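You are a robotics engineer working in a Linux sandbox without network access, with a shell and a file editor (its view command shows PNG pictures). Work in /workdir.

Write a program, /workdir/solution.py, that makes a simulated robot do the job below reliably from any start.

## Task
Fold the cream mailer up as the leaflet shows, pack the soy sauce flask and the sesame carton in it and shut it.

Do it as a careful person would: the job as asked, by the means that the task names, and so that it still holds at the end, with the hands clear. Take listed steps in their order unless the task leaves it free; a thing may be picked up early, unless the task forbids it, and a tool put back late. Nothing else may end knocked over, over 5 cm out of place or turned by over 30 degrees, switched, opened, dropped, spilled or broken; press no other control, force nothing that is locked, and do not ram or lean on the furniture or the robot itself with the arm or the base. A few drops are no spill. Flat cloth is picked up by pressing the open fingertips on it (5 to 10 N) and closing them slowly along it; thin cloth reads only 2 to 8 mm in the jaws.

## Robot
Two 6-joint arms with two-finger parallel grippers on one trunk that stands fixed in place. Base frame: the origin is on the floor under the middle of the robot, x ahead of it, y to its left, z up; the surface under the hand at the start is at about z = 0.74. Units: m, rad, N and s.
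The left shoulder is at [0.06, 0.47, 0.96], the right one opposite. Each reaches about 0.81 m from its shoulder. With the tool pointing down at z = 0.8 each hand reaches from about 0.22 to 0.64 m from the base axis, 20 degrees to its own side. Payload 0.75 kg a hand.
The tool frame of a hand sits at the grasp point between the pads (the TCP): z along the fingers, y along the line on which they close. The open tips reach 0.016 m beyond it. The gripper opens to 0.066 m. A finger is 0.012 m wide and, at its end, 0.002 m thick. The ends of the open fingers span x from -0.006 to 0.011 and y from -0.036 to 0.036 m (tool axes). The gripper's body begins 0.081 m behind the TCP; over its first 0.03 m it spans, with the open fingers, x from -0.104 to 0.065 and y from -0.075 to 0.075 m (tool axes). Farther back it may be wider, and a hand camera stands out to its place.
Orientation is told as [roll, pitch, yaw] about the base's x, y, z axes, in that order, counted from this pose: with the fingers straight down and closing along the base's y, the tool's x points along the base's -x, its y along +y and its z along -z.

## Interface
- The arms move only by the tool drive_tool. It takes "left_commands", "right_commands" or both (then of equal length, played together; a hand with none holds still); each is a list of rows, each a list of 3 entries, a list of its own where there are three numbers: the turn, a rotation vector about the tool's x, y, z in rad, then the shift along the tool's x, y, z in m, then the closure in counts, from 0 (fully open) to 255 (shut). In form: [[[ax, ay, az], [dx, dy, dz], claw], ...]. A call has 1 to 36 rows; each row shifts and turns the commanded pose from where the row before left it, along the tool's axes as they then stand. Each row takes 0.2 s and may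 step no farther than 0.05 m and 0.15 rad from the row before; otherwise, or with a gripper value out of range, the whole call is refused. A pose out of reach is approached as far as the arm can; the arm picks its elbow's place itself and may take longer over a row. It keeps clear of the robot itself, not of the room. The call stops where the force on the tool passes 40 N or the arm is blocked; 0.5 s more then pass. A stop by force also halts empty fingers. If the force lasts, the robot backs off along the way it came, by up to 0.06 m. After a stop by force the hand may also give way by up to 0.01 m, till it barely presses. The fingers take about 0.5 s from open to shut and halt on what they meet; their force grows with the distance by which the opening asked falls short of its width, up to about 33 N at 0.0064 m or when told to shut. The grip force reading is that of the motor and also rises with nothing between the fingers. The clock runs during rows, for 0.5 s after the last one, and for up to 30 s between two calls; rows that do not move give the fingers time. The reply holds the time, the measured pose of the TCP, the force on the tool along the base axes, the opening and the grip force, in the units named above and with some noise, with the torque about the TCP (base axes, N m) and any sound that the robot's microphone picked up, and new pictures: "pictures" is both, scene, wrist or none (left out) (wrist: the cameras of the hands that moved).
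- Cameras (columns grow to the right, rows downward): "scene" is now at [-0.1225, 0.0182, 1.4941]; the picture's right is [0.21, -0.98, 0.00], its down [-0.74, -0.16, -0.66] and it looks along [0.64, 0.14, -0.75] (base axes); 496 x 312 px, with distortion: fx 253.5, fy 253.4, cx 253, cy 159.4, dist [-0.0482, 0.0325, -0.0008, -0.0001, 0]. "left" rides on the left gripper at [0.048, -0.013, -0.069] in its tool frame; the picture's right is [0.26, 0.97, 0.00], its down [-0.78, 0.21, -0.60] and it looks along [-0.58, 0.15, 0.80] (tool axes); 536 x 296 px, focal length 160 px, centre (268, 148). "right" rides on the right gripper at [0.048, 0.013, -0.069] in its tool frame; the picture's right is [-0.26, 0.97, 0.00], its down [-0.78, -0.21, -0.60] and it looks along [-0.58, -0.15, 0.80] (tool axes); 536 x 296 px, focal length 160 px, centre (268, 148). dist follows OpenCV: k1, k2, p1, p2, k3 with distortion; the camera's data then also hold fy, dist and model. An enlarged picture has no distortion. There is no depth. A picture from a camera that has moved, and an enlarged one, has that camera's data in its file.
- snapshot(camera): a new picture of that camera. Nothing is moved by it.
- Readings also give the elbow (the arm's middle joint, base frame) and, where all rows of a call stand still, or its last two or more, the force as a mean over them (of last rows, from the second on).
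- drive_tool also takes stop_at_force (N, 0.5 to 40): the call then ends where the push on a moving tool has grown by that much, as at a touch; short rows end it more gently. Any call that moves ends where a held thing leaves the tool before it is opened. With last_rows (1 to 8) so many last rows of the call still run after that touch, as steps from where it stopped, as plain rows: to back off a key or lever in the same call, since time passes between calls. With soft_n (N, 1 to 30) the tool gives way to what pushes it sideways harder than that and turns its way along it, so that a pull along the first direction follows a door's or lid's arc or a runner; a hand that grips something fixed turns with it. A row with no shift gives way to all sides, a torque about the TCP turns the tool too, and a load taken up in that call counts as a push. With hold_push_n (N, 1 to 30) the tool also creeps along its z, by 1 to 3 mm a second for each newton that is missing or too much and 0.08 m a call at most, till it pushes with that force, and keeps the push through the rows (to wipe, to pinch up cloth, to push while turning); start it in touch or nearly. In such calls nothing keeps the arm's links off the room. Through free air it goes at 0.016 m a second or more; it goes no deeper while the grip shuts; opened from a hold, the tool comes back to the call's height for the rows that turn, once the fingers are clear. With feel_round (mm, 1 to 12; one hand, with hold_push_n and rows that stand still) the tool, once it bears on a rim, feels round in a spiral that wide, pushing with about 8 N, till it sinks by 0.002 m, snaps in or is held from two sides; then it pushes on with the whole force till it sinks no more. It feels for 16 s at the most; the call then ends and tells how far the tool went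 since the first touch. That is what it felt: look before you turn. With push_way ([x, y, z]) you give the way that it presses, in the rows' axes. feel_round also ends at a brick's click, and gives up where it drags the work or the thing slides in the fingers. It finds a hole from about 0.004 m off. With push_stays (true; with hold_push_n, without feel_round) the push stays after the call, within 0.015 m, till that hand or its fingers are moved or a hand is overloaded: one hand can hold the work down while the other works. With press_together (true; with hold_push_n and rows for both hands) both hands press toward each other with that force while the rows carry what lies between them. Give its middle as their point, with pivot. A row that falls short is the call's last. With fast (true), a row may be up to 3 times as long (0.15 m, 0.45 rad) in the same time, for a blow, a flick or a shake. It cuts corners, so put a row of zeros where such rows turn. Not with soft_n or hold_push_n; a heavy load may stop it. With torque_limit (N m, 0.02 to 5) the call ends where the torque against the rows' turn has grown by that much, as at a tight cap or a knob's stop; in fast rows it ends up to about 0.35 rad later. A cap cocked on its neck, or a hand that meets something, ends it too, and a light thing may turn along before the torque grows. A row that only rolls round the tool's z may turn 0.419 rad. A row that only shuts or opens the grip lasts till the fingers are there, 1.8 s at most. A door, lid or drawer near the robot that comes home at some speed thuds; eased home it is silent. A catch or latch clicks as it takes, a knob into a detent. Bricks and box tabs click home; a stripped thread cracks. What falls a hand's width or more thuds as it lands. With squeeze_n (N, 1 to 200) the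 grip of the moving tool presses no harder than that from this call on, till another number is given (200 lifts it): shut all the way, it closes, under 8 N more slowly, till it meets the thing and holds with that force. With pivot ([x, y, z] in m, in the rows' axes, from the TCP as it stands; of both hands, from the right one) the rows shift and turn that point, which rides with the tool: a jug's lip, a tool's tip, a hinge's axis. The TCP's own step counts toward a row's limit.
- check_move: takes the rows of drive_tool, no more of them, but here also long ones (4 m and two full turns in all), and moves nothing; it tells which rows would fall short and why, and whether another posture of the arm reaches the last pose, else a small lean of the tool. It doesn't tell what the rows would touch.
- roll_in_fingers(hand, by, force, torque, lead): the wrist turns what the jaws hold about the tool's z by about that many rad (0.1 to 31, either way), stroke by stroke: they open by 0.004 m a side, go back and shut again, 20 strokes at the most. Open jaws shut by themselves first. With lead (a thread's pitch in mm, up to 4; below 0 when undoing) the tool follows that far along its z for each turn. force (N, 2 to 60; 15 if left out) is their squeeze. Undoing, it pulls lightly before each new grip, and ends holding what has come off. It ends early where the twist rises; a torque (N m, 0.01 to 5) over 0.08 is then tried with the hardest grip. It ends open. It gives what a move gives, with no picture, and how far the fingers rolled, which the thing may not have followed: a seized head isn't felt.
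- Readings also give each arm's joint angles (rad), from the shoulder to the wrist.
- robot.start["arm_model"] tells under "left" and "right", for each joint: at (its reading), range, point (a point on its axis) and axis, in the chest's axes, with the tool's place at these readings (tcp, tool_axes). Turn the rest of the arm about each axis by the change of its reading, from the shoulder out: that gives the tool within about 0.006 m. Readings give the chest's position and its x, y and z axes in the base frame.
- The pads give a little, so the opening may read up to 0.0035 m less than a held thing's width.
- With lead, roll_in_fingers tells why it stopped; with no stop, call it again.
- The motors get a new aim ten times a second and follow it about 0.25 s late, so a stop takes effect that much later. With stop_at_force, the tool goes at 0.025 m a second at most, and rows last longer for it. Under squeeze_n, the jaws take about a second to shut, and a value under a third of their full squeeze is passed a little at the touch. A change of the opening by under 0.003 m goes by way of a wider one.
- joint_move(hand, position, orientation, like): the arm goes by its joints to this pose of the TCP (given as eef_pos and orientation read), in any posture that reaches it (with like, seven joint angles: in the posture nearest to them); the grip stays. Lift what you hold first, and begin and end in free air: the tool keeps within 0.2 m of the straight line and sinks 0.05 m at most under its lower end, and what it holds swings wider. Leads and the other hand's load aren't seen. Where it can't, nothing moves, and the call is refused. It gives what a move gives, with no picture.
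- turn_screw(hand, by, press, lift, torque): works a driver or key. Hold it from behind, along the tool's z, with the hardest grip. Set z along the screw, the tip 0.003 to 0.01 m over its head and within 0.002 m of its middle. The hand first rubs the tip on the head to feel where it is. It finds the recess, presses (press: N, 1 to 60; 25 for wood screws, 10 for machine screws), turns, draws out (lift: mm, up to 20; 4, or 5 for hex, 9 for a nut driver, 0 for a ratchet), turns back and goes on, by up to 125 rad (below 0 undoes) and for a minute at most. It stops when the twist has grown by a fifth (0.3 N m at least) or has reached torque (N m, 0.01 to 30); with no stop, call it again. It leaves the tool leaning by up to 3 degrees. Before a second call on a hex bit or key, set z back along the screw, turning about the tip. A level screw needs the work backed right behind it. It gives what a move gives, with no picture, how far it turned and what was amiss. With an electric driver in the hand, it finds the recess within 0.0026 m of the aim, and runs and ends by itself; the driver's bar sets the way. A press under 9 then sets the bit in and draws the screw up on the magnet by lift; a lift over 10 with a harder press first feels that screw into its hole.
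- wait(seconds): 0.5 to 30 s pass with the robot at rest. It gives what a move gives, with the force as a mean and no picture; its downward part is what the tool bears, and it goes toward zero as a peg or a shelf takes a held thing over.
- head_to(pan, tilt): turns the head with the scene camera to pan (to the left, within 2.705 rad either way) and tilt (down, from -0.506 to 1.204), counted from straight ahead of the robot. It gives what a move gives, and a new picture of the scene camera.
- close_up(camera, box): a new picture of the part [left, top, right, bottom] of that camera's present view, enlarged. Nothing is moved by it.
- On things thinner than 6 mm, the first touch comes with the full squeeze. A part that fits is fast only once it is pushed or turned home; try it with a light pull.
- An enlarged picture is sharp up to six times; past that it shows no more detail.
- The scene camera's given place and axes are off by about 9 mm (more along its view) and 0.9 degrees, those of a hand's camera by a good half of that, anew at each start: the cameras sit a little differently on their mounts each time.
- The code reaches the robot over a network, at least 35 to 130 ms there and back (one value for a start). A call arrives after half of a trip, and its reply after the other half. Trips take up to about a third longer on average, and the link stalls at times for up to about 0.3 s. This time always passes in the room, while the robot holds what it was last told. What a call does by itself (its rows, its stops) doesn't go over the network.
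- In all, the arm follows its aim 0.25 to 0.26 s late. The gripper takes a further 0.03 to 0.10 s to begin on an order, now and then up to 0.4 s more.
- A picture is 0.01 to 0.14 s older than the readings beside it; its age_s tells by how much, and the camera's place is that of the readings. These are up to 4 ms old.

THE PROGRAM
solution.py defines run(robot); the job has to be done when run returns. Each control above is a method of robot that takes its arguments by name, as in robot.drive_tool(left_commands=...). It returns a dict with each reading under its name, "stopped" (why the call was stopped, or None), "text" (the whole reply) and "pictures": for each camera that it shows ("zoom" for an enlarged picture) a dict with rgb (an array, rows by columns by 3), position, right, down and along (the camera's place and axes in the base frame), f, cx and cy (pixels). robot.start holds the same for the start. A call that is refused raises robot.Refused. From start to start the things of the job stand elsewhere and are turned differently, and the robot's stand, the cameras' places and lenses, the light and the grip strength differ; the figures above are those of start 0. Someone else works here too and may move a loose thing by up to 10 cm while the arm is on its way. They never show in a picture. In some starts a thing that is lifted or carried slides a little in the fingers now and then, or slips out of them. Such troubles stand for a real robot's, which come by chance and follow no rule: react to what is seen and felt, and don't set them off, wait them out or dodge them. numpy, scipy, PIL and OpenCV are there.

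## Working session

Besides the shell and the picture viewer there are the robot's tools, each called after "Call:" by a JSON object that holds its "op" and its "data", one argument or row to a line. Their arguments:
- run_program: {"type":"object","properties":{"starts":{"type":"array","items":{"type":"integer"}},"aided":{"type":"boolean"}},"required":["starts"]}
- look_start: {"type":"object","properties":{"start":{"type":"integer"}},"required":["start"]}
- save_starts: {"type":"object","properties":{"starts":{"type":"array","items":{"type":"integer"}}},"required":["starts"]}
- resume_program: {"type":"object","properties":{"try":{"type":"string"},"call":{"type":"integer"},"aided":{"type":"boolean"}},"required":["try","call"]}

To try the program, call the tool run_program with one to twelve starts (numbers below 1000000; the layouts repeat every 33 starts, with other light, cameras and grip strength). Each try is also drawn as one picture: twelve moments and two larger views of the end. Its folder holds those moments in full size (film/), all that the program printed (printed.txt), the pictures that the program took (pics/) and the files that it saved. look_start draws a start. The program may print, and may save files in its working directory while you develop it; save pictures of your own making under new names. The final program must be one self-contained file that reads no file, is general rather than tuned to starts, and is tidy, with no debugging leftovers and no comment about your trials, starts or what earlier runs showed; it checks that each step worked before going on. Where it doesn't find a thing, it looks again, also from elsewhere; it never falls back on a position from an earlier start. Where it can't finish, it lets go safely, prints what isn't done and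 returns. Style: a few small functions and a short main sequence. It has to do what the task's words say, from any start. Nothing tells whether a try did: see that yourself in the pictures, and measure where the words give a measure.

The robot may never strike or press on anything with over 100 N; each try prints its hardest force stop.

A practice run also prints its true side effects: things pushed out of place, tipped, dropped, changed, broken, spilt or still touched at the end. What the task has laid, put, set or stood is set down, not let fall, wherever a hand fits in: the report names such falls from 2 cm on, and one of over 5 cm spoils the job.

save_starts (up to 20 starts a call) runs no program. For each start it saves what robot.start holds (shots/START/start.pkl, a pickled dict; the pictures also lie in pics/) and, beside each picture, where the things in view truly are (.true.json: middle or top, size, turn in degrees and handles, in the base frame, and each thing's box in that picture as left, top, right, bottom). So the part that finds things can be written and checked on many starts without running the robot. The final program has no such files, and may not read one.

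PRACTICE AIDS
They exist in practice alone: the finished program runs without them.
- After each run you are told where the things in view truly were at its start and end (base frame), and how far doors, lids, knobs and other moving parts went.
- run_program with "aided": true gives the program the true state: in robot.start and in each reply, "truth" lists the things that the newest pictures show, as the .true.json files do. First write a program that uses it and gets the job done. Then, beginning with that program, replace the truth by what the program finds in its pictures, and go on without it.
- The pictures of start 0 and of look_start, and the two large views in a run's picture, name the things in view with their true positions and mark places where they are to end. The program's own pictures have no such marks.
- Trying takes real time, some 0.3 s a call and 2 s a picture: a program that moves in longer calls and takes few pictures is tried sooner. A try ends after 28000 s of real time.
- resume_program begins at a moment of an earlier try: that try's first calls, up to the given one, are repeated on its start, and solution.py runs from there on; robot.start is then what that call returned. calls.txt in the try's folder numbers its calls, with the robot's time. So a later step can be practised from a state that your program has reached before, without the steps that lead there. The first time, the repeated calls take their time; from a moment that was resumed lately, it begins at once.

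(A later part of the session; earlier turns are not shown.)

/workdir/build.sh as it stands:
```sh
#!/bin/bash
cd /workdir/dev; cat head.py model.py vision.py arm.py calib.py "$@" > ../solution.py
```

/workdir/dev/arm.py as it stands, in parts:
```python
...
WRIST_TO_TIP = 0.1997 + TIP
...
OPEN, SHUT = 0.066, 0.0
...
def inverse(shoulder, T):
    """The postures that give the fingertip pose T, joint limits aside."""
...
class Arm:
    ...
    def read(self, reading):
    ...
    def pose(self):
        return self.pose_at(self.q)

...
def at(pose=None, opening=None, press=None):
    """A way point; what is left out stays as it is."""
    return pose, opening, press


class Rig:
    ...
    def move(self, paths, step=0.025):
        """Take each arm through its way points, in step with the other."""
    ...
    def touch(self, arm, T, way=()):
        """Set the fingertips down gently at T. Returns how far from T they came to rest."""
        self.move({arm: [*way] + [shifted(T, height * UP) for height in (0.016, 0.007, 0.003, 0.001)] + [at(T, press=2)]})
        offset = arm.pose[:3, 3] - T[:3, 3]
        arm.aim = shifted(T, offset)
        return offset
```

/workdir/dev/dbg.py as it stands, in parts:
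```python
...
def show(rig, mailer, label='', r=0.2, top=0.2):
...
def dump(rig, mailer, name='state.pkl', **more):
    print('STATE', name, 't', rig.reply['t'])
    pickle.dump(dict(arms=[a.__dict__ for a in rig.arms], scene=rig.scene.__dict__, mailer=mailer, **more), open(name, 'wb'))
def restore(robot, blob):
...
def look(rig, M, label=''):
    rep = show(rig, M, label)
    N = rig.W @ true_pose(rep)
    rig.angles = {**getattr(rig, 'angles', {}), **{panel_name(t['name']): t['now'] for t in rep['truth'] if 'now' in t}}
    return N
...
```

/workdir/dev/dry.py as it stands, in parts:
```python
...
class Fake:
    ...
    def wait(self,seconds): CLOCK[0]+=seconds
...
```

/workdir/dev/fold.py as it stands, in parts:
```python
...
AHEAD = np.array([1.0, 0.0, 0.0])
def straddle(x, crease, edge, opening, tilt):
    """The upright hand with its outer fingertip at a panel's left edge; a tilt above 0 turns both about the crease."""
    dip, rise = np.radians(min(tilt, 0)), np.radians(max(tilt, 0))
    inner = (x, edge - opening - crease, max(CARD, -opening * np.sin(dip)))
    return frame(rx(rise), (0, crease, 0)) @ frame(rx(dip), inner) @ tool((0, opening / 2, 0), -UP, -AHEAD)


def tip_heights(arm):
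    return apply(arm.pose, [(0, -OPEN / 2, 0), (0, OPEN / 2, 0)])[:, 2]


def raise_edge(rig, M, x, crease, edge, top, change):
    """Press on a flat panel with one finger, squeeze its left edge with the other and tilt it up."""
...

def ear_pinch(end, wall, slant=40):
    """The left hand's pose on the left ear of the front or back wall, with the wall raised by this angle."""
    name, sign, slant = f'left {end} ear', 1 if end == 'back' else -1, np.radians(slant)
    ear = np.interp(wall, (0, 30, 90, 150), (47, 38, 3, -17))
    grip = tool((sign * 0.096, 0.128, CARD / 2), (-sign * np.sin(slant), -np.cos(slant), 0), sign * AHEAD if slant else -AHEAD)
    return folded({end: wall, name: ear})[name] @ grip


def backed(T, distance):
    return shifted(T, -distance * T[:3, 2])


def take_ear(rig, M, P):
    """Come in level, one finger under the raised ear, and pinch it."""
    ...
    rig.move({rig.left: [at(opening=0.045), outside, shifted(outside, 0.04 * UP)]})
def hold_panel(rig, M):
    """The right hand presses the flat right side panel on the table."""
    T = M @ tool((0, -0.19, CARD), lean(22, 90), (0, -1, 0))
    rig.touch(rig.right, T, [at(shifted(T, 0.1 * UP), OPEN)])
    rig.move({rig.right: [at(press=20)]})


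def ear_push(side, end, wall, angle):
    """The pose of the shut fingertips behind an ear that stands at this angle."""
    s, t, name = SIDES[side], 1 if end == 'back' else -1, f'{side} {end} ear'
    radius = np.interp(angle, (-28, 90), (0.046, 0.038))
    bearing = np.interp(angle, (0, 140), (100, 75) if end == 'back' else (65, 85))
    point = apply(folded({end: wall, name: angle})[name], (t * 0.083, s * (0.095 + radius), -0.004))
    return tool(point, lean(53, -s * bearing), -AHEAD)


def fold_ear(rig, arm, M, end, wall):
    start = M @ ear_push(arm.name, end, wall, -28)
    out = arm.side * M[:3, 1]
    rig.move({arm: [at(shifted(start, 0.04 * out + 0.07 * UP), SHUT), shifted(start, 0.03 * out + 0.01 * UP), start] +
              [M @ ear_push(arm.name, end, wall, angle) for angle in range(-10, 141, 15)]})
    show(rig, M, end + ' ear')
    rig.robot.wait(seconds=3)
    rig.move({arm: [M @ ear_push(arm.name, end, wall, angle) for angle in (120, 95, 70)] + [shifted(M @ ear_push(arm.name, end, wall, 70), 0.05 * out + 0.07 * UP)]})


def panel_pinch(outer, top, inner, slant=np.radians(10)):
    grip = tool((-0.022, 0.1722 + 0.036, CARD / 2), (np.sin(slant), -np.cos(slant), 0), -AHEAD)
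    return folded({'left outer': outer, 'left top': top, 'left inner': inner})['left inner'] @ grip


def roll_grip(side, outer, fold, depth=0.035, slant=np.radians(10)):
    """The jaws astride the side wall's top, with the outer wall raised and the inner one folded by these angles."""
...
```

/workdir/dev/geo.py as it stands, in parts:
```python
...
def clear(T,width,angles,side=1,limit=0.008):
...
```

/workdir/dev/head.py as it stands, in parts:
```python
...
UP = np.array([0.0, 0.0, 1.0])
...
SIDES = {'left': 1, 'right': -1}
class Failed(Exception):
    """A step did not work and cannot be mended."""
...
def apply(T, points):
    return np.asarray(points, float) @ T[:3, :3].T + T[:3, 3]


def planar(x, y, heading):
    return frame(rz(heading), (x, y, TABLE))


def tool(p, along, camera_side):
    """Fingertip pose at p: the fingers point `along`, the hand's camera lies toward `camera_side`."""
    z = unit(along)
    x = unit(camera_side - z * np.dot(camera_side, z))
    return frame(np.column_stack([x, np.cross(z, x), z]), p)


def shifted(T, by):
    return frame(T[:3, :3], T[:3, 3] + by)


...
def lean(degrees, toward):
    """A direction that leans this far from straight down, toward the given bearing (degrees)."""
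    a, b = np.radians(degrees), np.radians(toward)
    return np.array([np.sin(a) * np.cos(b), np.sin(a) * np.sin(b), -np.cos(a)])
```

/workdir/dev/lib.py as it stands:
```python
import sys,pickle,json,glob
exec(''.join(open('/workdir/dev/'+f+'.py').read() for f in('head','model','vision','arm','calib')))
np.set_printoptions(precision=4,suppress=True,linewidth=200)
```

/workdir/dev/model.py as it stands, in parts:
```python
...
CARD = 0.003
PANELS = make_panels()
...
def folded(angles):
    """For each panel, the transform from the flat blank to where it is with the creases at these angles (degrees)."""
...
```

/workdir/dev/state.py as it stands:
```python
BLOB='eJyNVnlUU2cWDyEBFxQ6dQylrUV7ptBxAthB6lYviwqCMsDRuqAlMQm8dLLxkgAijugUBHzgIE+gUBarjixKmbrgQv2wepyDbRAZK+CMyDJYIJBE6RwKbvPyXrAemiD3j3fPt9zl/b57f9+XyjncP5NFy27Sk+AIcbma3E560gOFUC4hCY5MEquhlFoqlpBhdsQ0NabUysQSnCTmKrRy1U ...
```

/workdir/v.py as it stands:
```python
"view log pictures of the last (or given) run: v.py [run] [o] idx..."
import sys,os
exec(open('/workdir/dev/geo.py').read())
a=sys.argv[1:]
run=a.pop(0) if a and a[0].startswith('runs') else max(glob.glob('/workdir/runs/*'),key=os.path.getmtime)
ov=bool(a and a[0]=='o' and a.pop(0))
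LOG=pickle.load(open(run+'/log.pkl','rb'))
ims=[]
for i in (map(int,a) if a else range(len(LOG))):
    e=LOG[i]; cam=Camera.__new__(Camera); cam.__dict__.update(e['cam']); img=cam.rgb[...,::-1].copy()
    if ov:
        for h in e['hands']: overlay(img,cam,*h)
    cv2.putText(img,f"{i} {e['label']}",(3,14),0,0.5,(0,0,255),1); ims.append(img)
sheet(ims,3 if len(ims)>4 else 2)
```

```bash
cd /workdir && cat > /tmp/g1.py <<'E'
exec(open('/workdir/dev/geo.py').read())
exec(open('/workdir/dev/fold.py').read())
def reach(T,side):
    s=np.array([0.06,0.47*side,0.96]); w=T[:3,3]-T[:3,2]*WRIST_TO_TIP
    qs=[q for q in inverse(s,T) if q[4]>0]
    return round(float(np.linalg.norm(w-s)),3), (np.degrees(qs[0]).round().astype(int) if qs else None)
def ear_push(side, end, wall, angle):
    s, t, name = SIDES[side], 1 if end == 'back' else -1, f'{side} {end} ear'
    radius = np.interp(angle, (-28, 90), (0.046, 0.038))
    bearing = np.interp(angle, (0, 140), (100, 78) if end == 'back' else (80, 90))
    point = apply(folded({end: wall, name: angle})[name], (t * 0.083, s * (0.095 + radius), -0.004))
    return tool(point, lean(57, -s * bearing), -AHEAD)
for M in (planar(0.405,0.2,np.radians(-3)),planar(0.385,0.19,np.radians(3))):
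 for side,wall in (('right',78),('left',90)):
  for end in ('back','front'):
    for a in (-28,0,40,90,140):
        T=ear_push(side,end,wall,a)
        ang={'back':wall,'front':wall,f'{side} {end} ear':max(a,0)}
        if end=='front': ang[f'{side} back ear']=76
        c=clear(T,0,ang,SIDES[side],0.005)
        print(side,end,a,*reach(M@T,SIDES[side]),c)
 for wall,o,z in ((72,0.066,0.066),(80,0.05,0.062),(90,0.03,0.057)):
    T=tool((0,-0.082,z),lean(58,90),-UP)
    print(*reach(M@T,-1),clear(T,o,{'back':wall,'front':wall,'right back ear':78,'right front ear':78},-1,0.02))
E
python3 /tmp/g1.py
```

```text
right back -28 0.578 [38 70 46 67 51 -3] {}
right back 0 0.558 [39 64 57 72 48 -9] {'f+/right back ear': -5, 'f-/right back ear': -3}
right back 40 0.528 [ 43  58  70  82  39 -19] {'f+/right back ear': 0, 'f-/right back ear': 0}
right back 90 0.524 [ 48  57  72  90  28 -23] {'f+/right back ear': 2, 'f-/right back ear': 2}
right back 140 0.542 [ 52  60  64  88  19 -17] {'f+/right back ear': 0, 'f-/right back ear': 1, 'd405/right wing': 3}
right front -28 0.429 [ 60  46 101 147  26 -75] {}
right front 0 0.432 [ 58  45 100 141  26 -70] {'f+/right front ear': -5, 'f-/right front ear': -3}
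right front 40 0.456 [ 54  47  94 124  26 -55] {'f+/right front ear': -1, 'f-/right front ear': 1}
right front 90 0.493 [ 53  52  82 105  26 -36] {'f+/right front ear': 2, 'f-/right front ear': 3}
right front 140 0.52 [ 55  56  73  93  26 -22] {'f+/right front ear': 0, 'f-/right front ear': 0}
left back -28 0.485 [  4  52  85 -55  77  42] {}
left back 0 0.466 [  5  49  91 -55  76  45] {'f+/left back ear': -3, 'f-/left back ear': -3}
left back 40 0.418 [  5  44 104 -62  69  54] {'f+/left back ear': 0, 'f-/left back ear': 0}
left back 90 0.376 [  2  40 115 -74  61  62] {'f+/left back ear': 3, 'f-/left back ear': 3}
left back 140 0.36 [ -4  38 118 -87  55  68] {'f+/left back ear': 1, 'f-/left back ear': 0}
left front -28 0.261 [ 11  33 140 -82  58  87] {}
left front 0 0.282 [ 11  33 136 -79  58  83] {'f+/left front ear': -3, 'f-/left front ear': -3}
left front 40 0.315 [  8  35 129 -76  60  75] {'f+/left front ear': 0, 'f-/left front ear': 0}
left front 90 0.337 [  2  37 124 -76  60  69] {'f+/left front ear': 2, 'f-/left front ear': 2}
left front 140 0.337 [ -3  37 124 -78  59  67] {'f+/left front ear': 0, 'f-/left front ear': -1, 'd405/left wing': 5}
0.525 [  51   53   71   85   30 -105] {'f+/right front ear': -2, 'f-/right back ear': -2, 'rail/right wing': 19}
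0.525 [  51   54   71   85   30 -106] {'f+/right front ear': -2, 'f-/right back ear': -2, 'f-/right wing': 18, 'rail/right wing': 6}
0.526 [  51   55   71   86   30 -107] {'f+/right front ear': -3, 'f+/right back ear': 19, 'f-/right front ear': 19, 'f-/right back ear': -3, 'f-/right wing': 5, 'rail/right wing': 3}
right back -28 0.589 [38 74 38 64 58 -1] {}
right back 0 0.569 [38 67 52 68 55 -8] {'f+/right back ear': -5, 'f-/right back ear': -3}
right back 40 0.534 [ 42  59  67  77  45 -18] {'f+/right back ear': 0, 'f-/right back ear': 0}
right back 90 0.524 [ 47  57  72  86  34 -23] {'f+/right back ear': 2, 'f-/right back ear': 2}
right back 140 0.538 [ 51  59  66  87  25 -20] {'f+/right back ear': 0, 'f-/right back ear': 1, 'd405/right wing': 3}
right front -28 0.416 [ 57  44 105 135  31 -70] {}
right front 0 0.422 [ 55  44 103 129  31 -65] {'f+/right front ear': -5, 'f-/right front ear': -3}
right front 40 0.45 [ 51  47  95 114  31 -51] {'f+/right front ear': -1, 'f-/right front ear': 1}
right front 90 0.488 [ 51  51  84  99  32 -35] {'f+/right front ear': 2, 'f-/right front ear': 3}
right front 140 0.513 [ 53  55  76  91  32 -25] {'f+/right front ear': 0, 'f-/right front ear': 0}
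left back -28 0.434 [  5  45 100 -61  70  48] {}
left back 0 0.414 [  6  43 105 -61  69  51] {'f+/left back ear': -3, 'f-/left back ear': -3}
left back 40 0.367 [  5  39 117 -70  63  60] {'f+/left back ear': 0, 'f-/left back ear': 0}
left back 90 0.327 [  0  36 126 -85  57  70] {'f+/left back ear': 3, 'f-/left back ear': 3}
left back 140 0.316 [  -6   35  128 -100   52   77] {'f+/left back ear': 1, 'f-/left back ear': 0}
left front -28 0.208 [  7  32 151 -98  57  99] {}
left front 0 0.228 [  9  32 147 -94  57  94] {'f+/left front ear': -3, 'f-/left front ear': -3}
left front 40 0.263 [  6  33 140 -89  57  85] {'f+/left front ear': 0, 'f-/left front ear': 0}
left front 90 0.289 [  0  34 134 -89  56  78] {'f+/left front ear': 2, 'f-/left front ear': 2}
left front 140 0.294 [ -6  34 133 -91  56  75] {'f+/left front ear': 0, 'f-/left front ear': -1, 'd405/left wing': 5}
0.522 [  49   53   72   82   36 -107] {'f+/right front ear': -2, 'f-/right back ear': -2, 'rail/right wing': 19}
0.523 [  49   54   72   83   36 -108] {'f+/right front ear': -2, 'f-/right back ear': -2, 'f-/right wing': 18, 'rail/right wing': 6}
0.523 [  49   54   72   83   36 -109] {'f+/right front ear': -3, 'f+/right back ear': 19, 'f-/right front ear': 19, 'f-/right back ear': -3, 'f-/right wing': 5, 'rail/right wing': 3}
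```

```bash
cd /workdir && python3 - <<'E'
s=open('dev/fold.py').read()
a=s.index('def tip_heights'); b=s.index('def ear_pinch(')
s=s[:a]+'''def raise_edge(rig, M, x, crease, edge, top):
    """Press on a flat panel with one finger, squeeze its left edge with the other and tilt it up."""
    arm, dips = rig.left, np.arange(-3.1, -0.9, 0.3)
    start = M @ straddle(x, crease, edge + 0.003, OPEN, dips[0])
    off = rig.touch(arm, start, [at(shifted(start, 0.07 * UP), OPEN)])
    M = shifted(M, off - 0.5 * M[:3, 1] * (off @ M[:3, 1]))
    rig.move({arm: [at(press=11), at(press=20)]})
    for dip in dips:
        rig.move({arm: [at(M @ straddle(x, crease, edge + 0.003, OPEN, dip), OPEN), at(), at(),
                        at(M @ straddle(x, crease, edge, 0.059, dip), 0.0555), at()]})
        print('   dip %.1f %.2f width %.1f' % (dip, np.degrees(np.arcsin(arm.pose[2, 1])), arm.width * 1000))
        if arm.width > 0.058:
            break
    if edge - crease < 0.06:
        rig.move({arm: [at(M @ straddle(x, crease, edge, 0.051, dip + 2), 0.048), at()]})
    path = [M @ straddle(x, crease, edge, arm.opening + 0.003, tilt) for tilt in [0.5, *np.linspace(3, top, 9)]]
    rig.move({arm: path + [at(press=14)] + [at()] * 9})
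    show(rig, M, 'top'); print('BITE', off * 1000, arm.width, arm.force)
    rig.move({arm: [at(opening=OPEN, press=0), backed(arm.aim, 0.02),
                    shifted(M @ straddle(x, crease, edge + 0.02, OPEN, top / 3), 0.07 * UP)]})


def lift(rig, M, panel, x, top):
    crease, edge = PANELS[panel][1][1], max(y for _, y in PANELS[panel][3])
    for _ in range(6):
        raise_edge(rig, M, x, crease, edge, top)
        M = look(rig, M, 'raised')
        if rig.angles[panel] > 0.25 * top:
            return M
    raise Failed('an edge could not be raised')


'''+s[b:]
a=s.index('def hold_panel'); b=s.index('def fold_ear(')
s=s[:a]+'''

def hold_panel(rig, M):
    """The left hand presses the flat left side panel on the table."""
    T = M @ tool((0, 0.195, CARD), -UP, -AHEAD)
    rig.touch(rig.left, T, [at(shifted(T, 0.08 * UP), OPEN)])
    rig.move({rig.left: [at(press=18)]})


def hold_ears(rig, M):
    """The right hand bears on both right ears and draws them together, which holds both walls upright."""
    def grip(height):
        return M @ tool((0, -0.084, height), lean(58, 90), -UP)
    rig.move({rig.right: [at(grip(0.12), OPEN), grip(0.08), grip(0.07), at(grip(0.066), press=6), at(),
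                          at(grip(0.063), 0.054, 9), at(grip(0.06), 0.042, 12), at(grip(0.057), 0.03), at()]})


def ear_push(side, end, wall, angle):
    """The pose of the shut fingertips behind an ear that stands at this angle."""
    s, t, name = SIDES[side], 1 if end == 'back' else -1, f'{side} {end} ear'
    radius = np.interp(angle, (-28, 90), (0.046, 0.038))
    bearing = np.interp(angle, (0, 140), (100, 78) if end == 'back' else (80, 90))
    point = apply(folded({end: wall, name: angle})[name], (t * 0.083, s * (0.095 + radius), -0.004))
    return tool(point, lean(57, -s * bearing), -AHEAD)


'''+s[b:]
s=s.replace("slant=np.radians(10)","slant=np.radians(14)")
open('dev/fold.py','w').write(s)
E
cat > dev/e12.py <<'E'
def run(robot):
    rig, M, d = restore(robot, BLOB)
    rig.W = d['W']
    L, R = rig.left, rig.right
    for a in rig.arms: a.read(robot.start)
    M = look(rig, M, 'start')
    rig.move({R: [at(press=0), shifted(R.aim, 0.05 * UP), at(shifted(M @ ear_push('right', 'back', 75, 0), 0.09 * UP - 0.06 * M[:3, 1]), SHUT)]})
    hold_panel(rig, M)
    M = look(rig, M, 'held')
    fold_ear(rig, R, M, 'back', rig.angles['back'])
    M = look(rig, M, 'ear done')
    fold_ear(rig, R, M, 'front', rig.angles['front'])
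    M = look(rig, M, 'ear done')
    hold_ears(rig, M)
    M = look(rig, M, 'ears held'); print(R.width, R.force)
    rig.move({L: [at(press=0), shifted(L.aim, 0.05 * UP)]})
    M = lift(rig, M, 'left inner', 0.002, 30)
    take_ear(rig, M, M @ panel_pinch(0, 5, 35))
    rig.move({L: [M @ panel_pinch(90 * t, 5 + 5 * t, 35 - 20 * t) for t in np.linspace(0.1, 1, 10)]})
    show(rig, M, 'stage 1'); rig.robot.wait(seconds=3)
    rig.move({L: [M @ panel_pinch(90 - 38 * t, 10 - 4 * t, 15) for t in np.linspace(0.25, 1, 4)]})
    rig.move({L: [at(opening=0.04), backed(L.aim, 0.05)]})
    M = look(rig, M, 'let go')
    dump(rig, M, 'stage1.pkl', W=rig.W)
    def G(*a):
        T, o = roll_grip('left', *a); return at(M @ T, o)
    rig.move({L: [at(shifted(G(45, 20)[0], 0.04 * M[:3, 1] + 0.02 * UP), OPEN), G(45, 20)]}); show(rig, M, 'touch')
    rig.move({L: [G(a, f) for a, f in ((55, 25), (65, 30), (75, 35), (85, 40), (90, 50))]}); show(rig, M, '50')
    rig.move({L: [G(90, f) for f in range(60, 101, 10)]}); show(rig, M, '100')
    for f in (120, 135, 150, 160, 170):
        rig.move({L: [G(90, f - 5), G(90, f)]}); show(rig, M, str(f)); print(L.width, L.opening, L.force)
        if np.linalg.norm(L.force) > 25: return
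    rig.move({L: [G(90, 180), at(opening=SHUT), at(), at()]}); show(rig, M, '180'); print(L.width)
    dump(rig, M, W=rig.W)
    rig.move({L: [at(opening=0.04), at()]}); show(rig, M, 'open')
E
./build.sh fold.py dbg.py state.py e12.py && python3 dev/dry.py
cat > /tmp/g1.py <<'E'
exec(open('/workdir/dev/geo.py').read())
exec(open('/workdir/dev/fold.py').read())
base={'back':90,'front':90,'left back ear':90,'left front ear':90,'right back ear':80,'right front ear':80}
for t in np.linspace(0,1,6):
    a=(90*t,5+5*t,35-20*t)
    print(a,clear(panel_pinch(*a),0.003,{**base,'left outer':a[0],'left top':a[1],'left inner':a[2]},1,0.006))
for o,f in ((45,20),(65,30),(90,50),(90,80),(90,100),(90,120),(90,140),(90,160),(90,170),(90,180)):
    T,w=roll_grip('left',o,f)
    print(o,f,T[:3,3].round(3),round(w,3),np.degrees(np.arccos(-T[2,2])).round(),clear(T,w,{**base,'left outer':o,'left top':f/2,'left inner':f/2},1,0.006))
E
python3 /tmp/g1.py
```

```text
  0s start [ 13  16 134 -70  57  63] [ 50  49  74  24  39 -46]
  10s held [-12  26 119  -1  33  -9] [33 45 75 73 52 -6]
(np.float64(0.0), np.float64(5.0), np.float64(35.0)) {'f+/left inner': 0, 'f-/left inner': 0}
(np.float64(18.0), np.float64(6.0), np.float64(31.0)) {'f+/left inner': 0, 'f-/left inner': 0}
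(np.float64(36.0), np.float64(7.0), np.float64(27.0)) {'f+/left inner': 0, 'f-/left inner': 0}
(np.float64(54.00000000000001), np.float64(8.0), np.float64(23.0)) {'f+/left inner': 0, 'f-/left inner': 0}
(np.float64(72.0), np.float64(9.0), np.float64(19.0)) {'f+/left inner': 0, 'f-/left inner': 0, 'd405/flap': 2}
(np.float64(90.0), np.float64(10.0), np.float64(15.0)) {'f+/left inner': 0, 'f-/left inner': 0, 'd405/flap': 2}
45 20 [-0.026  0.18   0.056] 0.066 66.0 {'f-/left inner': -2}
65 30 [-0.026  0.14   0.074] 0.066 66.0 {'f-/left inner': -1}
90 50 [-0.026  0.083  0.069] 0.066 66.0 {'f+/left front ear': 1, 'f+/left outer': -1, 'f-/left inner': -1}
90 80 [-0.026  0.08   0.058] 0.062 51.0 {'f+/left front ear': 2, 'f+/left outer': 0, 'f-/left inner': -1}
90 100 [-0.026  0.079  0.051] 0.054 42.0 {'f+/left front ear': 2, 'f+/left outer': 0, 'f-/left inner': 0, 'd405/left wing': 5}
90 120 [-0.026  0.08   0.045] 0.044 33.0 {'f+/left front ear': 2, 'f+/left outer': 0, 'f-/left inner': 0, 'd405/left wing': 5}
90 140 [-0.026  0.084  0.039] 0.034 24.0 {'f+/left front ear': 2, 'f+/left outer': 0, 'f-/left inner': 0, 'd405/left wing': 5}
90 160 [-0.026  0.089  0.036] 0.022 17.0 {'f+/left front ear': 3, 'f+/left outer': 0, 'f-/left inner': 0, 'd405/lid': 6, 'd405/left wing': 5}
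90 170 [-0.026  0.092  0.034] 0.016 15.0 {'f+/left front ear': 3, 'f+/left outer': 0, 'f+/left top': 3, 'f-/left top': 3, 'f-/left inner': 0, 'd405/lid': 5, 'd405/left wing': 5}
90 180 [-0.026  0.095  0.034] 0.01 14.0 {'f+/left front ear': 3, 'f+/left outer': 0, 'f+/left top': 0, 'f-/left front ear': 4, 'f-/left top': 0, 'f-/left inner': 0, 'd405/lid': 5, 'd405/left wing': 5}Traceback (most recent call last):
  File "/workdir/dev/dry.py", line 33, in <module>
    run(Fake())
    ~~~^^^^^^^^
  File "<string>", line 749, in run
  File "<string>", line 644, in fold_ear
  File "<string>", line 428, in move
  File "<string>", line 359, in line
  File "<string>", line 347, in posture
Failed: the right arm cannot reach [0.499 0.062 0.761]
```

```bash
cd /workdir && sed -i "s/(100, 78) if end == 'back'/(93, 78) if end == 'back'/" dev/fold.py && ./build.sh fold.py dbg.py state.py e12.py && python3 dev/dry.py
```

```text
  0s start [ 13  16 134 -70  57  63] [ 50  49  74  24  39 -46]
  10s held [-12  26 119  -1  33  -9] [ 35  42  81  78  44 -11]
  14s back ear [-12  26 119  -1  33  -9] [ 52  59  65  92  18 -14]
  19s ear done [-12  26 119  -1  33  -9] [ 43  40  89  92  31 -21]
  24s front ear [-12  26 119  -1  33  -9] [ 54  55  73  96  25 -18]
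  29s ear done [-12  26 119  -1  33  -9] [ 49  34 100 107  27 -33]
  34s ears held [-12  26 119  -1  33  -9] [  50   53   72   90   29 -103]
0.033 [ 2.4 -0.1 15.9]
   dip -3.1 -3.10 width 58.5
  45s top [-27  31 112  33  54 -48] [  50   53   72   90   29 -103]
BITE [-0.  0.  0.] 0.0585 [ 0.7 -0.7 -4.5]
  47s raised [-13  15 117  12  49 -19] [  50   53   72   90   29 -103]
  51s around [ 19  31 131 -74  53  80] [  50   53   72   90   29 -103]
0.053000000000000005
  52s pinched [ 19  31 131 -74  53  80] [  50   53   72   90   29 -103]
0.003
  57s stage 1 [-45  18 112  31  60 -58] [  50   53   72   90   29 -103]
  63s let go [ -7  -6 134 -26  37  11] [  50   53   72   90   29 -103]
  66s touch [ 21  34 130 -77  67  80] [  50   53   72   90   29 -103]
  68s 50 [  2  30 136 -96  62  81] [  50   53   72   90   29 -103]
  70s 100 [-10  19 137 -90  34  68] [  50   53   72   90   29 -103]
  71s 120 [-16  16 136 -80  23  55] [  50   53   72   90   29 -103]
0.04749807621135333 0.04449807621135333 [ 0.7 -0.7 -4.5]
  72s 135 [-20  15 134 -63  17  37] [  50   53   72   90   29 -103]
0.03945947886309018 0.03645947886309018 [ 0.7 -0.7 -4.5]
  73s 150 [-24  15 133 -33  14   6] [  50   53   72   90   29 -103]
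0.030915110636043644 0.027915110636043645 [ 0.7 -0.7 -4.5]
  74s 160 [-27  16 131 -12  15 -16] [  50   53   72   90   29 -103]
0.025009795695721763 0.022009795695721764 [ 0.7 -0.7 -4.5]
  75s 170 [-30  16 130   5  18 -33] [  50   53   72   90   29 -103]
0.018989486086611277 0.015989486086611278 [ 0.7 -0.7 -4.5]
  76s 180 [-32  17 128  17  22 -45] [  50   53   72   90   29 -103]
0.003
  77s open [-32  17 128  17  22 -45] [  50   53   72   90   29 -103]
time 77.2
```

Call:
{"op": "resume_program", "data": {
  "try": "034_start1",
  "call": 100,
  "aided": true
}}

```text
start 1: the program crashed; ended at 189 s after 5 calls; force stops 0; side effects: mailer left side is still touched; mailer left inner is still touched; picture: runs/038_start1/film.png
truly, at the start (base frame, m): cream mailer middle [0.362, 0.128, 0.741], turned -91.0 degrees; soy sauce flask middle [0.405, -0.341, 0.759], turned 124.0 degrees; cream mailer inside top [0.366, 0.128, 0.743], turned -91.0 degrees; sesame carton middle [0.357, -0.268, 0.758], turned 117.0 degrees; cream mailer front wall middle [0.269, 0.129, 0.741], turned to 0.0 degrees (shut 90.0, open 0.0); cream mailer right outer wall middle [0.36, -0.004, 0.741], turned to -0.0 degrees (shut 90.0, open 0.0); cream mailer back wall middle [0.454, 0.127, 0.741], turned to -0.0 degrees (shut 90.0, open 0.0); cream mailer right front ear middle [0.269, 0.008, 0.741], turned to -0.0 degrees (shut 90.0, open 0.0); cream mailer right wall top middle [0.36, -0.041, 0.741], turned to 0.0 degrees (shut 90.0, open 0.0); cream mailer right back ear middle [0.452, 0.006, 0.741], turned to 0.0 degrees (shut 90.0, open 0.0); cream mailer left outer wall middle [0.363, 0.26, 0.741], turned to -0.0 degrees (shut 90.0, open 0.0); cream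 mailer left front ear middle [0.272, 0.25, 0.741], turned to -0.0 degrees (shut 90.0, open 0.0); yellow board middle [0.384, -0.304, 0.744], turned 121.0 degrees; cream mailer left back ear middle [0.454, 0.249, 0.741], turned to 0.0 degrees (shut 90.0, open 0.0); cream mailer right inner wall middle [0.36, -0.077, 0.741], turned to 0.0 degrees (shut 90.0, open 0.0); cream mailer left wall top middle [0.363, 0.297, 0.741], turned to 0.0 degrees (shut 90.0, open 0.0)
truly, at the end (base frame, m): cream mailer middle [0.407, 0.203, 0.742], turned -93.0 degrees; soy sauce flask middle [0.405, -0.341, 0.759], turned 124.0 degrees; cream mailer inside top [0.411, 0.203, 0.743], turned -93.0 degrees; sesame carton middle [0.357, -0.268, 0.758], turned 117.0 degrees; cream mailer left inner wall middle [0.417, 0.408, 0.741], turned to -0.3 degrees (shut 90.0, open 0.0); cream mailer left wall top middle [0.415, 0.372, 0.741], turned to 0.4 degrees (shut 90.0, open 0.0); cream mailer left outer wall middle [0.413, 0.335, 0.741], turned to -0.0 degrees (shut 90.0, open 0.0); cream mailer right lid wing middle [0.5, 0.086, 0.86], turned to 0.3 degrees (shut 90.0, open 0.0); cream mailer left front ear middle [0.369, 0.304, 0.78], turned to 80.1 degrees (shut 90.0, open 0.0); cream mailer left back ear middle [0.457, 0.302, 0.78], turned to 76.2 degrees (shut 90.0, open 0.0); cream mailer right back ear middle [0.47, 0.078, 0.772], turned to -0.9 degrees (shut 90.0, open 0.0); cream mailer right inner wall middle [0.396, -0.002, 0.742], turned to 0.3 degrees (shut 90.0, open 0.0); cream mailer right wall top middle [0.398, 0.034, 0.742], turned to -0.3 degrees (shut 90.0, open 0.0); cream mailer right outer wall middle [0.4, 0.071, 0.742], turned to 0.0 degrees (shut 90.0, open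 0.0); cream mailer left lid wing middle [0.511, 0.31, 0.86], turned to 0.3 degrees (shut 90.0, open 0.0); cream mailer right front ear middle [0.332, 0.085, 0.772], turned to -1.1 degrees (shut 90.0, open 0.0)
truly, parts that move: cream mailer front wall turns from 90 (shut) to 0 (open) degrees: 0 at the start, 0 to 0 on the way, 0 at the end; cream mailer right outer wall turns from 90 (shut) to 0 (open) degrees: -0 at the start, -0 to -0 on the way, 0 at the end; cream mailer back wall turns from 90 (shut) to 0 (open) degrees: -0 at the start, -0 to -0 on the way, -0 at the end; cream mailer right front ear turns from 90 (shut) to 0 (open) degrees: -0 at the start, -1.1 to -0 on the way, -1.1 at the end; cream mailer right wall top turns from 90 (shut) to 0 (open) degrees: 0 at the start, -0.3 to 0 on the way, -0.3 at the end; cream mailer right back ear turns from 90 (shut) to 0 (open) degrees: 0 at the start, -0.9 to 0 on the way, -0.9 at the end; cream mailer left outer wall turns from 90 (shut) to 0 (open) degrees: -0 at the start, -0 to 0.3 on the way, -0 at the end; cream mailer left front ear turns from 90 (shut) to 0 (open) degrees: -0 at the start, -0 to 80.1 on the way, 80.1 at the end
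0 start |  @407,203,742 -3/0 Lfe=80 Lbe=76 | L [-28 164 104] R [  -1 -190    3]
1 held |  @407,203,742 -3/0 Lfe=80 Lbe=76 | L [ -3 196   4] R [  70 -200  112]
Traceback (most recent call last):
  File "solution.py", line 749, in run
    fold_ear(rig, R, M, 'back', rig.angles['back'])
                                ~~~~~~~~~~^^^^^^^^
KeyError: 'back'
```

```bash
cd /workdir && sed -i "s/    M = look(rig, M, 'start')/    rig.angles = {'back': 70, 'front': 73}\n    M = look(rig, M, 'start')/" dev/e12.py && ./build.sh fold.py dbg.py state.py e12.py
```

```text
(no output)
```

Call:
{"op": "resume_program", "data": {
  "try": "034_start1",
  "call": 100,
  "aided": true
}}

```text
start 1: the program crashed; ended at 318 s after 75 calls; force stops 0; side effects: mailer right front ear is still touched; mailer right back ear is still touched; picture: runs/039_start1/film.png
truly, at the start (base frame, m): cream mailer middle [0.362, 0.128, 0.741], turned -91.0 degrees; soy sauce flask middle [0.405, -0.341, 0.759], turned 124.0 degrees; cream mailer inside top [0.366, 0.128, 0.743], turned -91.0 degrees; sesame carton middle [0.357, -0.268, 0.758], turned 117.0 degrees; cream mailer front wall middle [0.269, 0.129, 0.741], turned to 0.0 degrees (shut 90.0, open 0.0); cream mailer right outer wall middle [0.36, -0.004, 0.741], turned to -0.0 degrees (shut 90.0, open 0.0); cream mailer back wall middle [0.454, 0.127, 0.741], turned to -0.0 degrees (shut 90.0, open 0.0); cream mailer right front ear middle [0.269, 0.008, 0.741], turned to -0.0 degrees (shut 90.0, open 0.0); cream mailer right wall top middle [0.36, -0.041, 0.741], turned to 0.0 degrees (shut 90.0, open 0.0); cream mailer right back ear middle [0.452, 0.006, 0.741], turned to 0.0 degrees (shut 90.0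, open 0.0); cream mailer left outer wall middle [0.363, 0.26, 0.741], turned to -0.0 degrees (shut 90.0, open 0.0); cream mailer left front ear middle [0.272, 0.25, 0.741], turned to -0.0 degrees (shut 90.0, open 0.0); yellow board middle [0.384, -0.304, 0.744], turned 121.0 degrees; cream mailer left back ear middle [0.454, 0.249, 0.741], turned to 0.0 degrees (shut 90.0, open 0.0); cream mailer right inner wall middle [0.36, -0.077, 0.741], turned to 0.0 degrees (shut 90.0, open 0.0); cream mailer left wall top middle [0.363, 0.297, 0.741], turned to 0.0 degrees (shut 90.0, open 0.0)
truly, at the end (base frame, m): cream mailer middle [0.416, 0.221, 0.752], turned -93.0 degrees; soy sauce flask middle [0.405, -0.341, 0.759], turned 124.0 degrees; cream mailer inside top [0.42, 0.22, 0.754], turned -93.0 degrees; sesame carton middle [0.357, -0.268, 0.758], turned 117.0 degrees; cream mailer right back ear middle [0.451, 0.103, 0.773], turned to 47.7 degrees (shut 90.0, open 0.0); cream mailer right front ear middle [0.369, 0.107, 0.773], turned to 47.2 degrees (shut 90.0, open 0.0); cream mailer right outer wall middle [0.409, 0.089, 0.741], turned to 6.4 degrees (shut 90.0, open 0.0); cream mailer left inner wall middle [0.426, 0.424, 0.774], turned to 4.3 degrees (shut 90.0, open 0.0); cream mailer right wall top middle [0.407, 0.053, 0.742], turned to 0.1 degrees (shut 90.0, open 0.0); cream mailer left wall top middle [0.425, 0.389, 0.769], turned to -1.5 degrees (shut 90.0, open 0.0); cream mailer right lid wing middle [0.474, 0.093, 0.864], turned to -0.5 degrees (shut 90.0, open 0.0); cream mailer right inner wall middle [0.405, 0.016, 0.742], turned to 0.2 degrees (shut 90.0, open 0.0); cream mailer left outer wall middle [0.423, 0.352, 0.766], turned to -1.6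 degrees (shut 90.0, open 0.0); cream mailer back wall middle [0.476, 0.214, 0.786], turned to 87.1 degrees (shut 90.0, open 0.0); cream mailer front wall middle [0.355, 0.22, 0.785], turned to 87.4 degrees (shut 90.0, open 0.0); cream mailer left back ear middle [0.456, 0.317, 0.797], turned to 73.4 degrees (shut 90.0, open 0.0)
truly, parts that move: cream mailer front wall turns from 90 (shut) to 0 (open) degrees: 0 at the start, 0 to 92.5 on the way, 87.4 at the end; cream mailer right outer wall turns from 90 (shut) to 0 (open) degrees: -0 at the start, -0 to 7.5 on the way, 6.4 at the end; cream mailer back wall turns from 90 (shut) to 0 (open) degrees: -0 at the start, -0 to 92.6 on the way, 87.1 at the end; cream mailer right front ear turns from 90 (shut) to 0 (open) degrees: -0 at the start, -1.1 to 134 on the way, 47.2 at the end; cream mailer right wall top turns from 90 (shut) to 0 (open) degrees: 0 at the start, -0.3 to 0.1 on the way, 0.1 at the end; cream mailer right back ear turns from 90 (shut) to 0 (open) degrees: 0 at the start, -0.9 to 140.5 on the way, 47.7 at the end; cream mailer left outer wall turns from 90 (shut) to 0 (open) degrees: -0 at the start, -3.3 to 0.8 on the way, -1.6 at the end; cream mailer left front ear turns from 90 (shut) to 0 (open) degrees: -0 at the start, -0 to 80.1 on the way, 79.6 at the end
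.378   0.7052] 0.0559 [ 0.4 10.2 10.3]
8 raised |  @421,208,742 -3/1 Rbe=64 Rfe=64 back=87 front=84 Lfe=80 | L [  0 223  83] R [ 12 -88  58]
   dip -3.1 -3.05 width 56.2
   dip -2.8 -2.68 width 57.7
   dip -2.5 -2.38 width 57.8
   dip -2.2 -2.06 width 57.8
   dip -1.9 -1.92 width 58.2
9 top |  @422,212,742 -4/0 Rbe=57 Rfe=57 Lbe=67 Lfe=80 back=91 | L [ -1 220  17] R [ -1 -95  55]
BITE [-1.6506  1.5576  0.883 ] 0.0556 [-3.  11.2 12.1]
10 raised |  @421,213,748 -3/4 Rbe=58 Rfe=58 back=90 front=85 Lbe=68 | L [  0 225  84] R [ -3 -94  55]
   dip -3.1 -3.22 width 55.8
   dip -2.8 -2.66 width 58.0
   dip -2.5 -2.42 width 58.0
   dip -2.2 -2.22 width 58.0
   dip -1.9 -1.97 width 58.0
   dip -1.6 -1.79 width 58.0
   dip -1.3 -1.55 width 58.0
   dip -1.0 -1.12 width 58.0
11 top |  @421,217,742 -4/0 Rbe=52 Rfe=50 Lbe=68 Lfe=80 back=92 | L [ -2 221  17] R [ -3 -99  53]
BITE [-1.0538  0.8884  0.9768] 0.0555 [ 0.7  8.7 11.6]
12 raised |  @420,216,754 -4/7 Rbe=60 Rfe=58 Router=8 back=89 front=85 Lbe=72 | L [  1 225  84] R [ -4 -98  54]
   dip -3.1 -3.12 width 56.0
   dip -2.8 -2.68 width 58.2
13 top |  @420,219,742 -4/0 Rfe=46 Rbe=50 Lbe=72 Lfe=80 front=90 | L [ -1 220  17] R [  -2 -103   51]
BITE [-1.1983  2.5588  1.1064] 0.0557 [-0.3  8.2 11.2]
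14 raised |  @419,219,753 -3/7 Rbe=55 Rfe=54 Router=7 back=88 front=86 Lbe=72 | L [  0 226  83] R [  -3 -102   52]
   dip -3.1 -3.12 width 55.5
   dip -2.8 -2.87 width 59.0
15 top |  @419,221,742 -4/1 Rfe=42 Rbe=46 Lbe=72 Lfe=80 front=91 | L [ -1 220  17] R [  -3 -104   50]
BITE [-0.4902  1.7049  1.1079] 0.0549 [-2.4  8.9 12.5]
16 raised |  @418,221,754 -3/7 Rbe=51 Rfe=51 Router=7 back=88 front=87 Lbe=73 | L [  2 225  83] R [  -3 -104   50]
   dip -3.1 -3.13 width 55.8
   dip -2.8 -2.69 width 58.7
17 top |  @418,223,743 -3/1 Rfe=40 Rbe=44 Lbe=73 Lfe=80 front=92 | L [  0 218  17] R [  -3 -107   49]
BITE [-0.3593  1.7608  1.0041] 0.0557 [-2.3  7.6 12.1]
18 raised |  @416,221,752 -3/6 Rbe=48 Rfe=47 Router=6 back=87 front=87 Lbe=73 | L [  2 225  82] R [  -3 -106   49]
Traceback (most recent call last):
  File "solution.py", line 757, in run
    M = lift(rig, M, 'left inner', 0.002, 30)
  File "solution.py", line 587, in lift
    raise Failed('an edge could not be raised')
<run_path>.Failed: an edge could not be raised
```

```bash
cd /workdir && head -24 runs/039_start1/printed.txt; python3 v.py 3 5 6 7 8 18
```

```text
0 start |  @407,203,742 -3/0 Lfe=80 Lbe=76 | L [-28 164 104] R [  -1 -190    3]
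1 held |  @407,203,742 -3/0 Lfe=80 Lbe=76 | L [ -3 196   4] R [  71 -200  113]
2 back ear |  @407,203,743 -3/1 Rbe=140 back=73 Lfe=80 Lbe=76 | L [ -4 197   4] R [ 44 -73  35]
3 ear done |  @407,203,742 -3/0 Lfe=80 Lbe=76 Rbe=78 | L [ -4 196   4] R [  35 -165  105]
4 front ear |  @408,203,742 -2/0 Rfe=133 Rbe=78 front=74 Lfe=80 Lbe=76 back=71 | L [ -4 197   4] R [-33 -73  34]
5 ear done |  @408,203,742 -3/0 Rfe=76 Lfe=80 Lbe=76 Rbe=78 | L [ -4 197   4] R [ -34 -164  103]
6 ears held |  @408,203,741 -2/0 Rbe=79 Rfe=77 Lfe=80 Lbe=76 back=83 front=81 | L [ -4 197   4] R [  0 -83  60]
0.0287 [-3.8 -6.3 12.2]
   dip -3.1 -3.05 width 56.3
   dip -2.8 -2.74 width 58.6
7 top |  @409,203,741 -3/0 Rbe=82 Rfe=79 back=84 front=81 Lfe=80 Lbe=76 | L [  0 224  18] R [  1 -81  60]
BITE [-1.5448  0.378   0.7052] 0.0559 [ 0.4 10.2 10.3]
8 raised |  @421,208,742 -3/1 Rbe=64 Rfe=64 back=87 front=84 Lfe=80 | L [  0 223  83] R [ 12 -88  58]
   dip -3.1 -3.05 width 56.2
   dip -2.8 -2.68 width 57.7
   dip -2.5 -2.38 width 57.8
   dip -2.2 -2.06 width 57.8
   dip -1.9 -1.92 width 58.2
9 top |  @422,212,742 -4/0 Rbe=57 Rfe=57 Lbe=67 Lfe=80 back=91 | L [ -1 220  17] R [ -1 -95  55]
BITE [-1.6506  1.5576  0.883 ] 0.0556 [-3.  11.2 12.1]
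10 raised |  @421,213,748 -3/4 Rbe=58 Rfe=58 back=90 front=85 Lbe=68 | L [  0 225  84] R [ -3 -94  55]
   dip -3.1 -3.22 width 55.8
   dip -2.8 -2.66 width 58.0
   dip -2.5 -2.42 width 58.0
```

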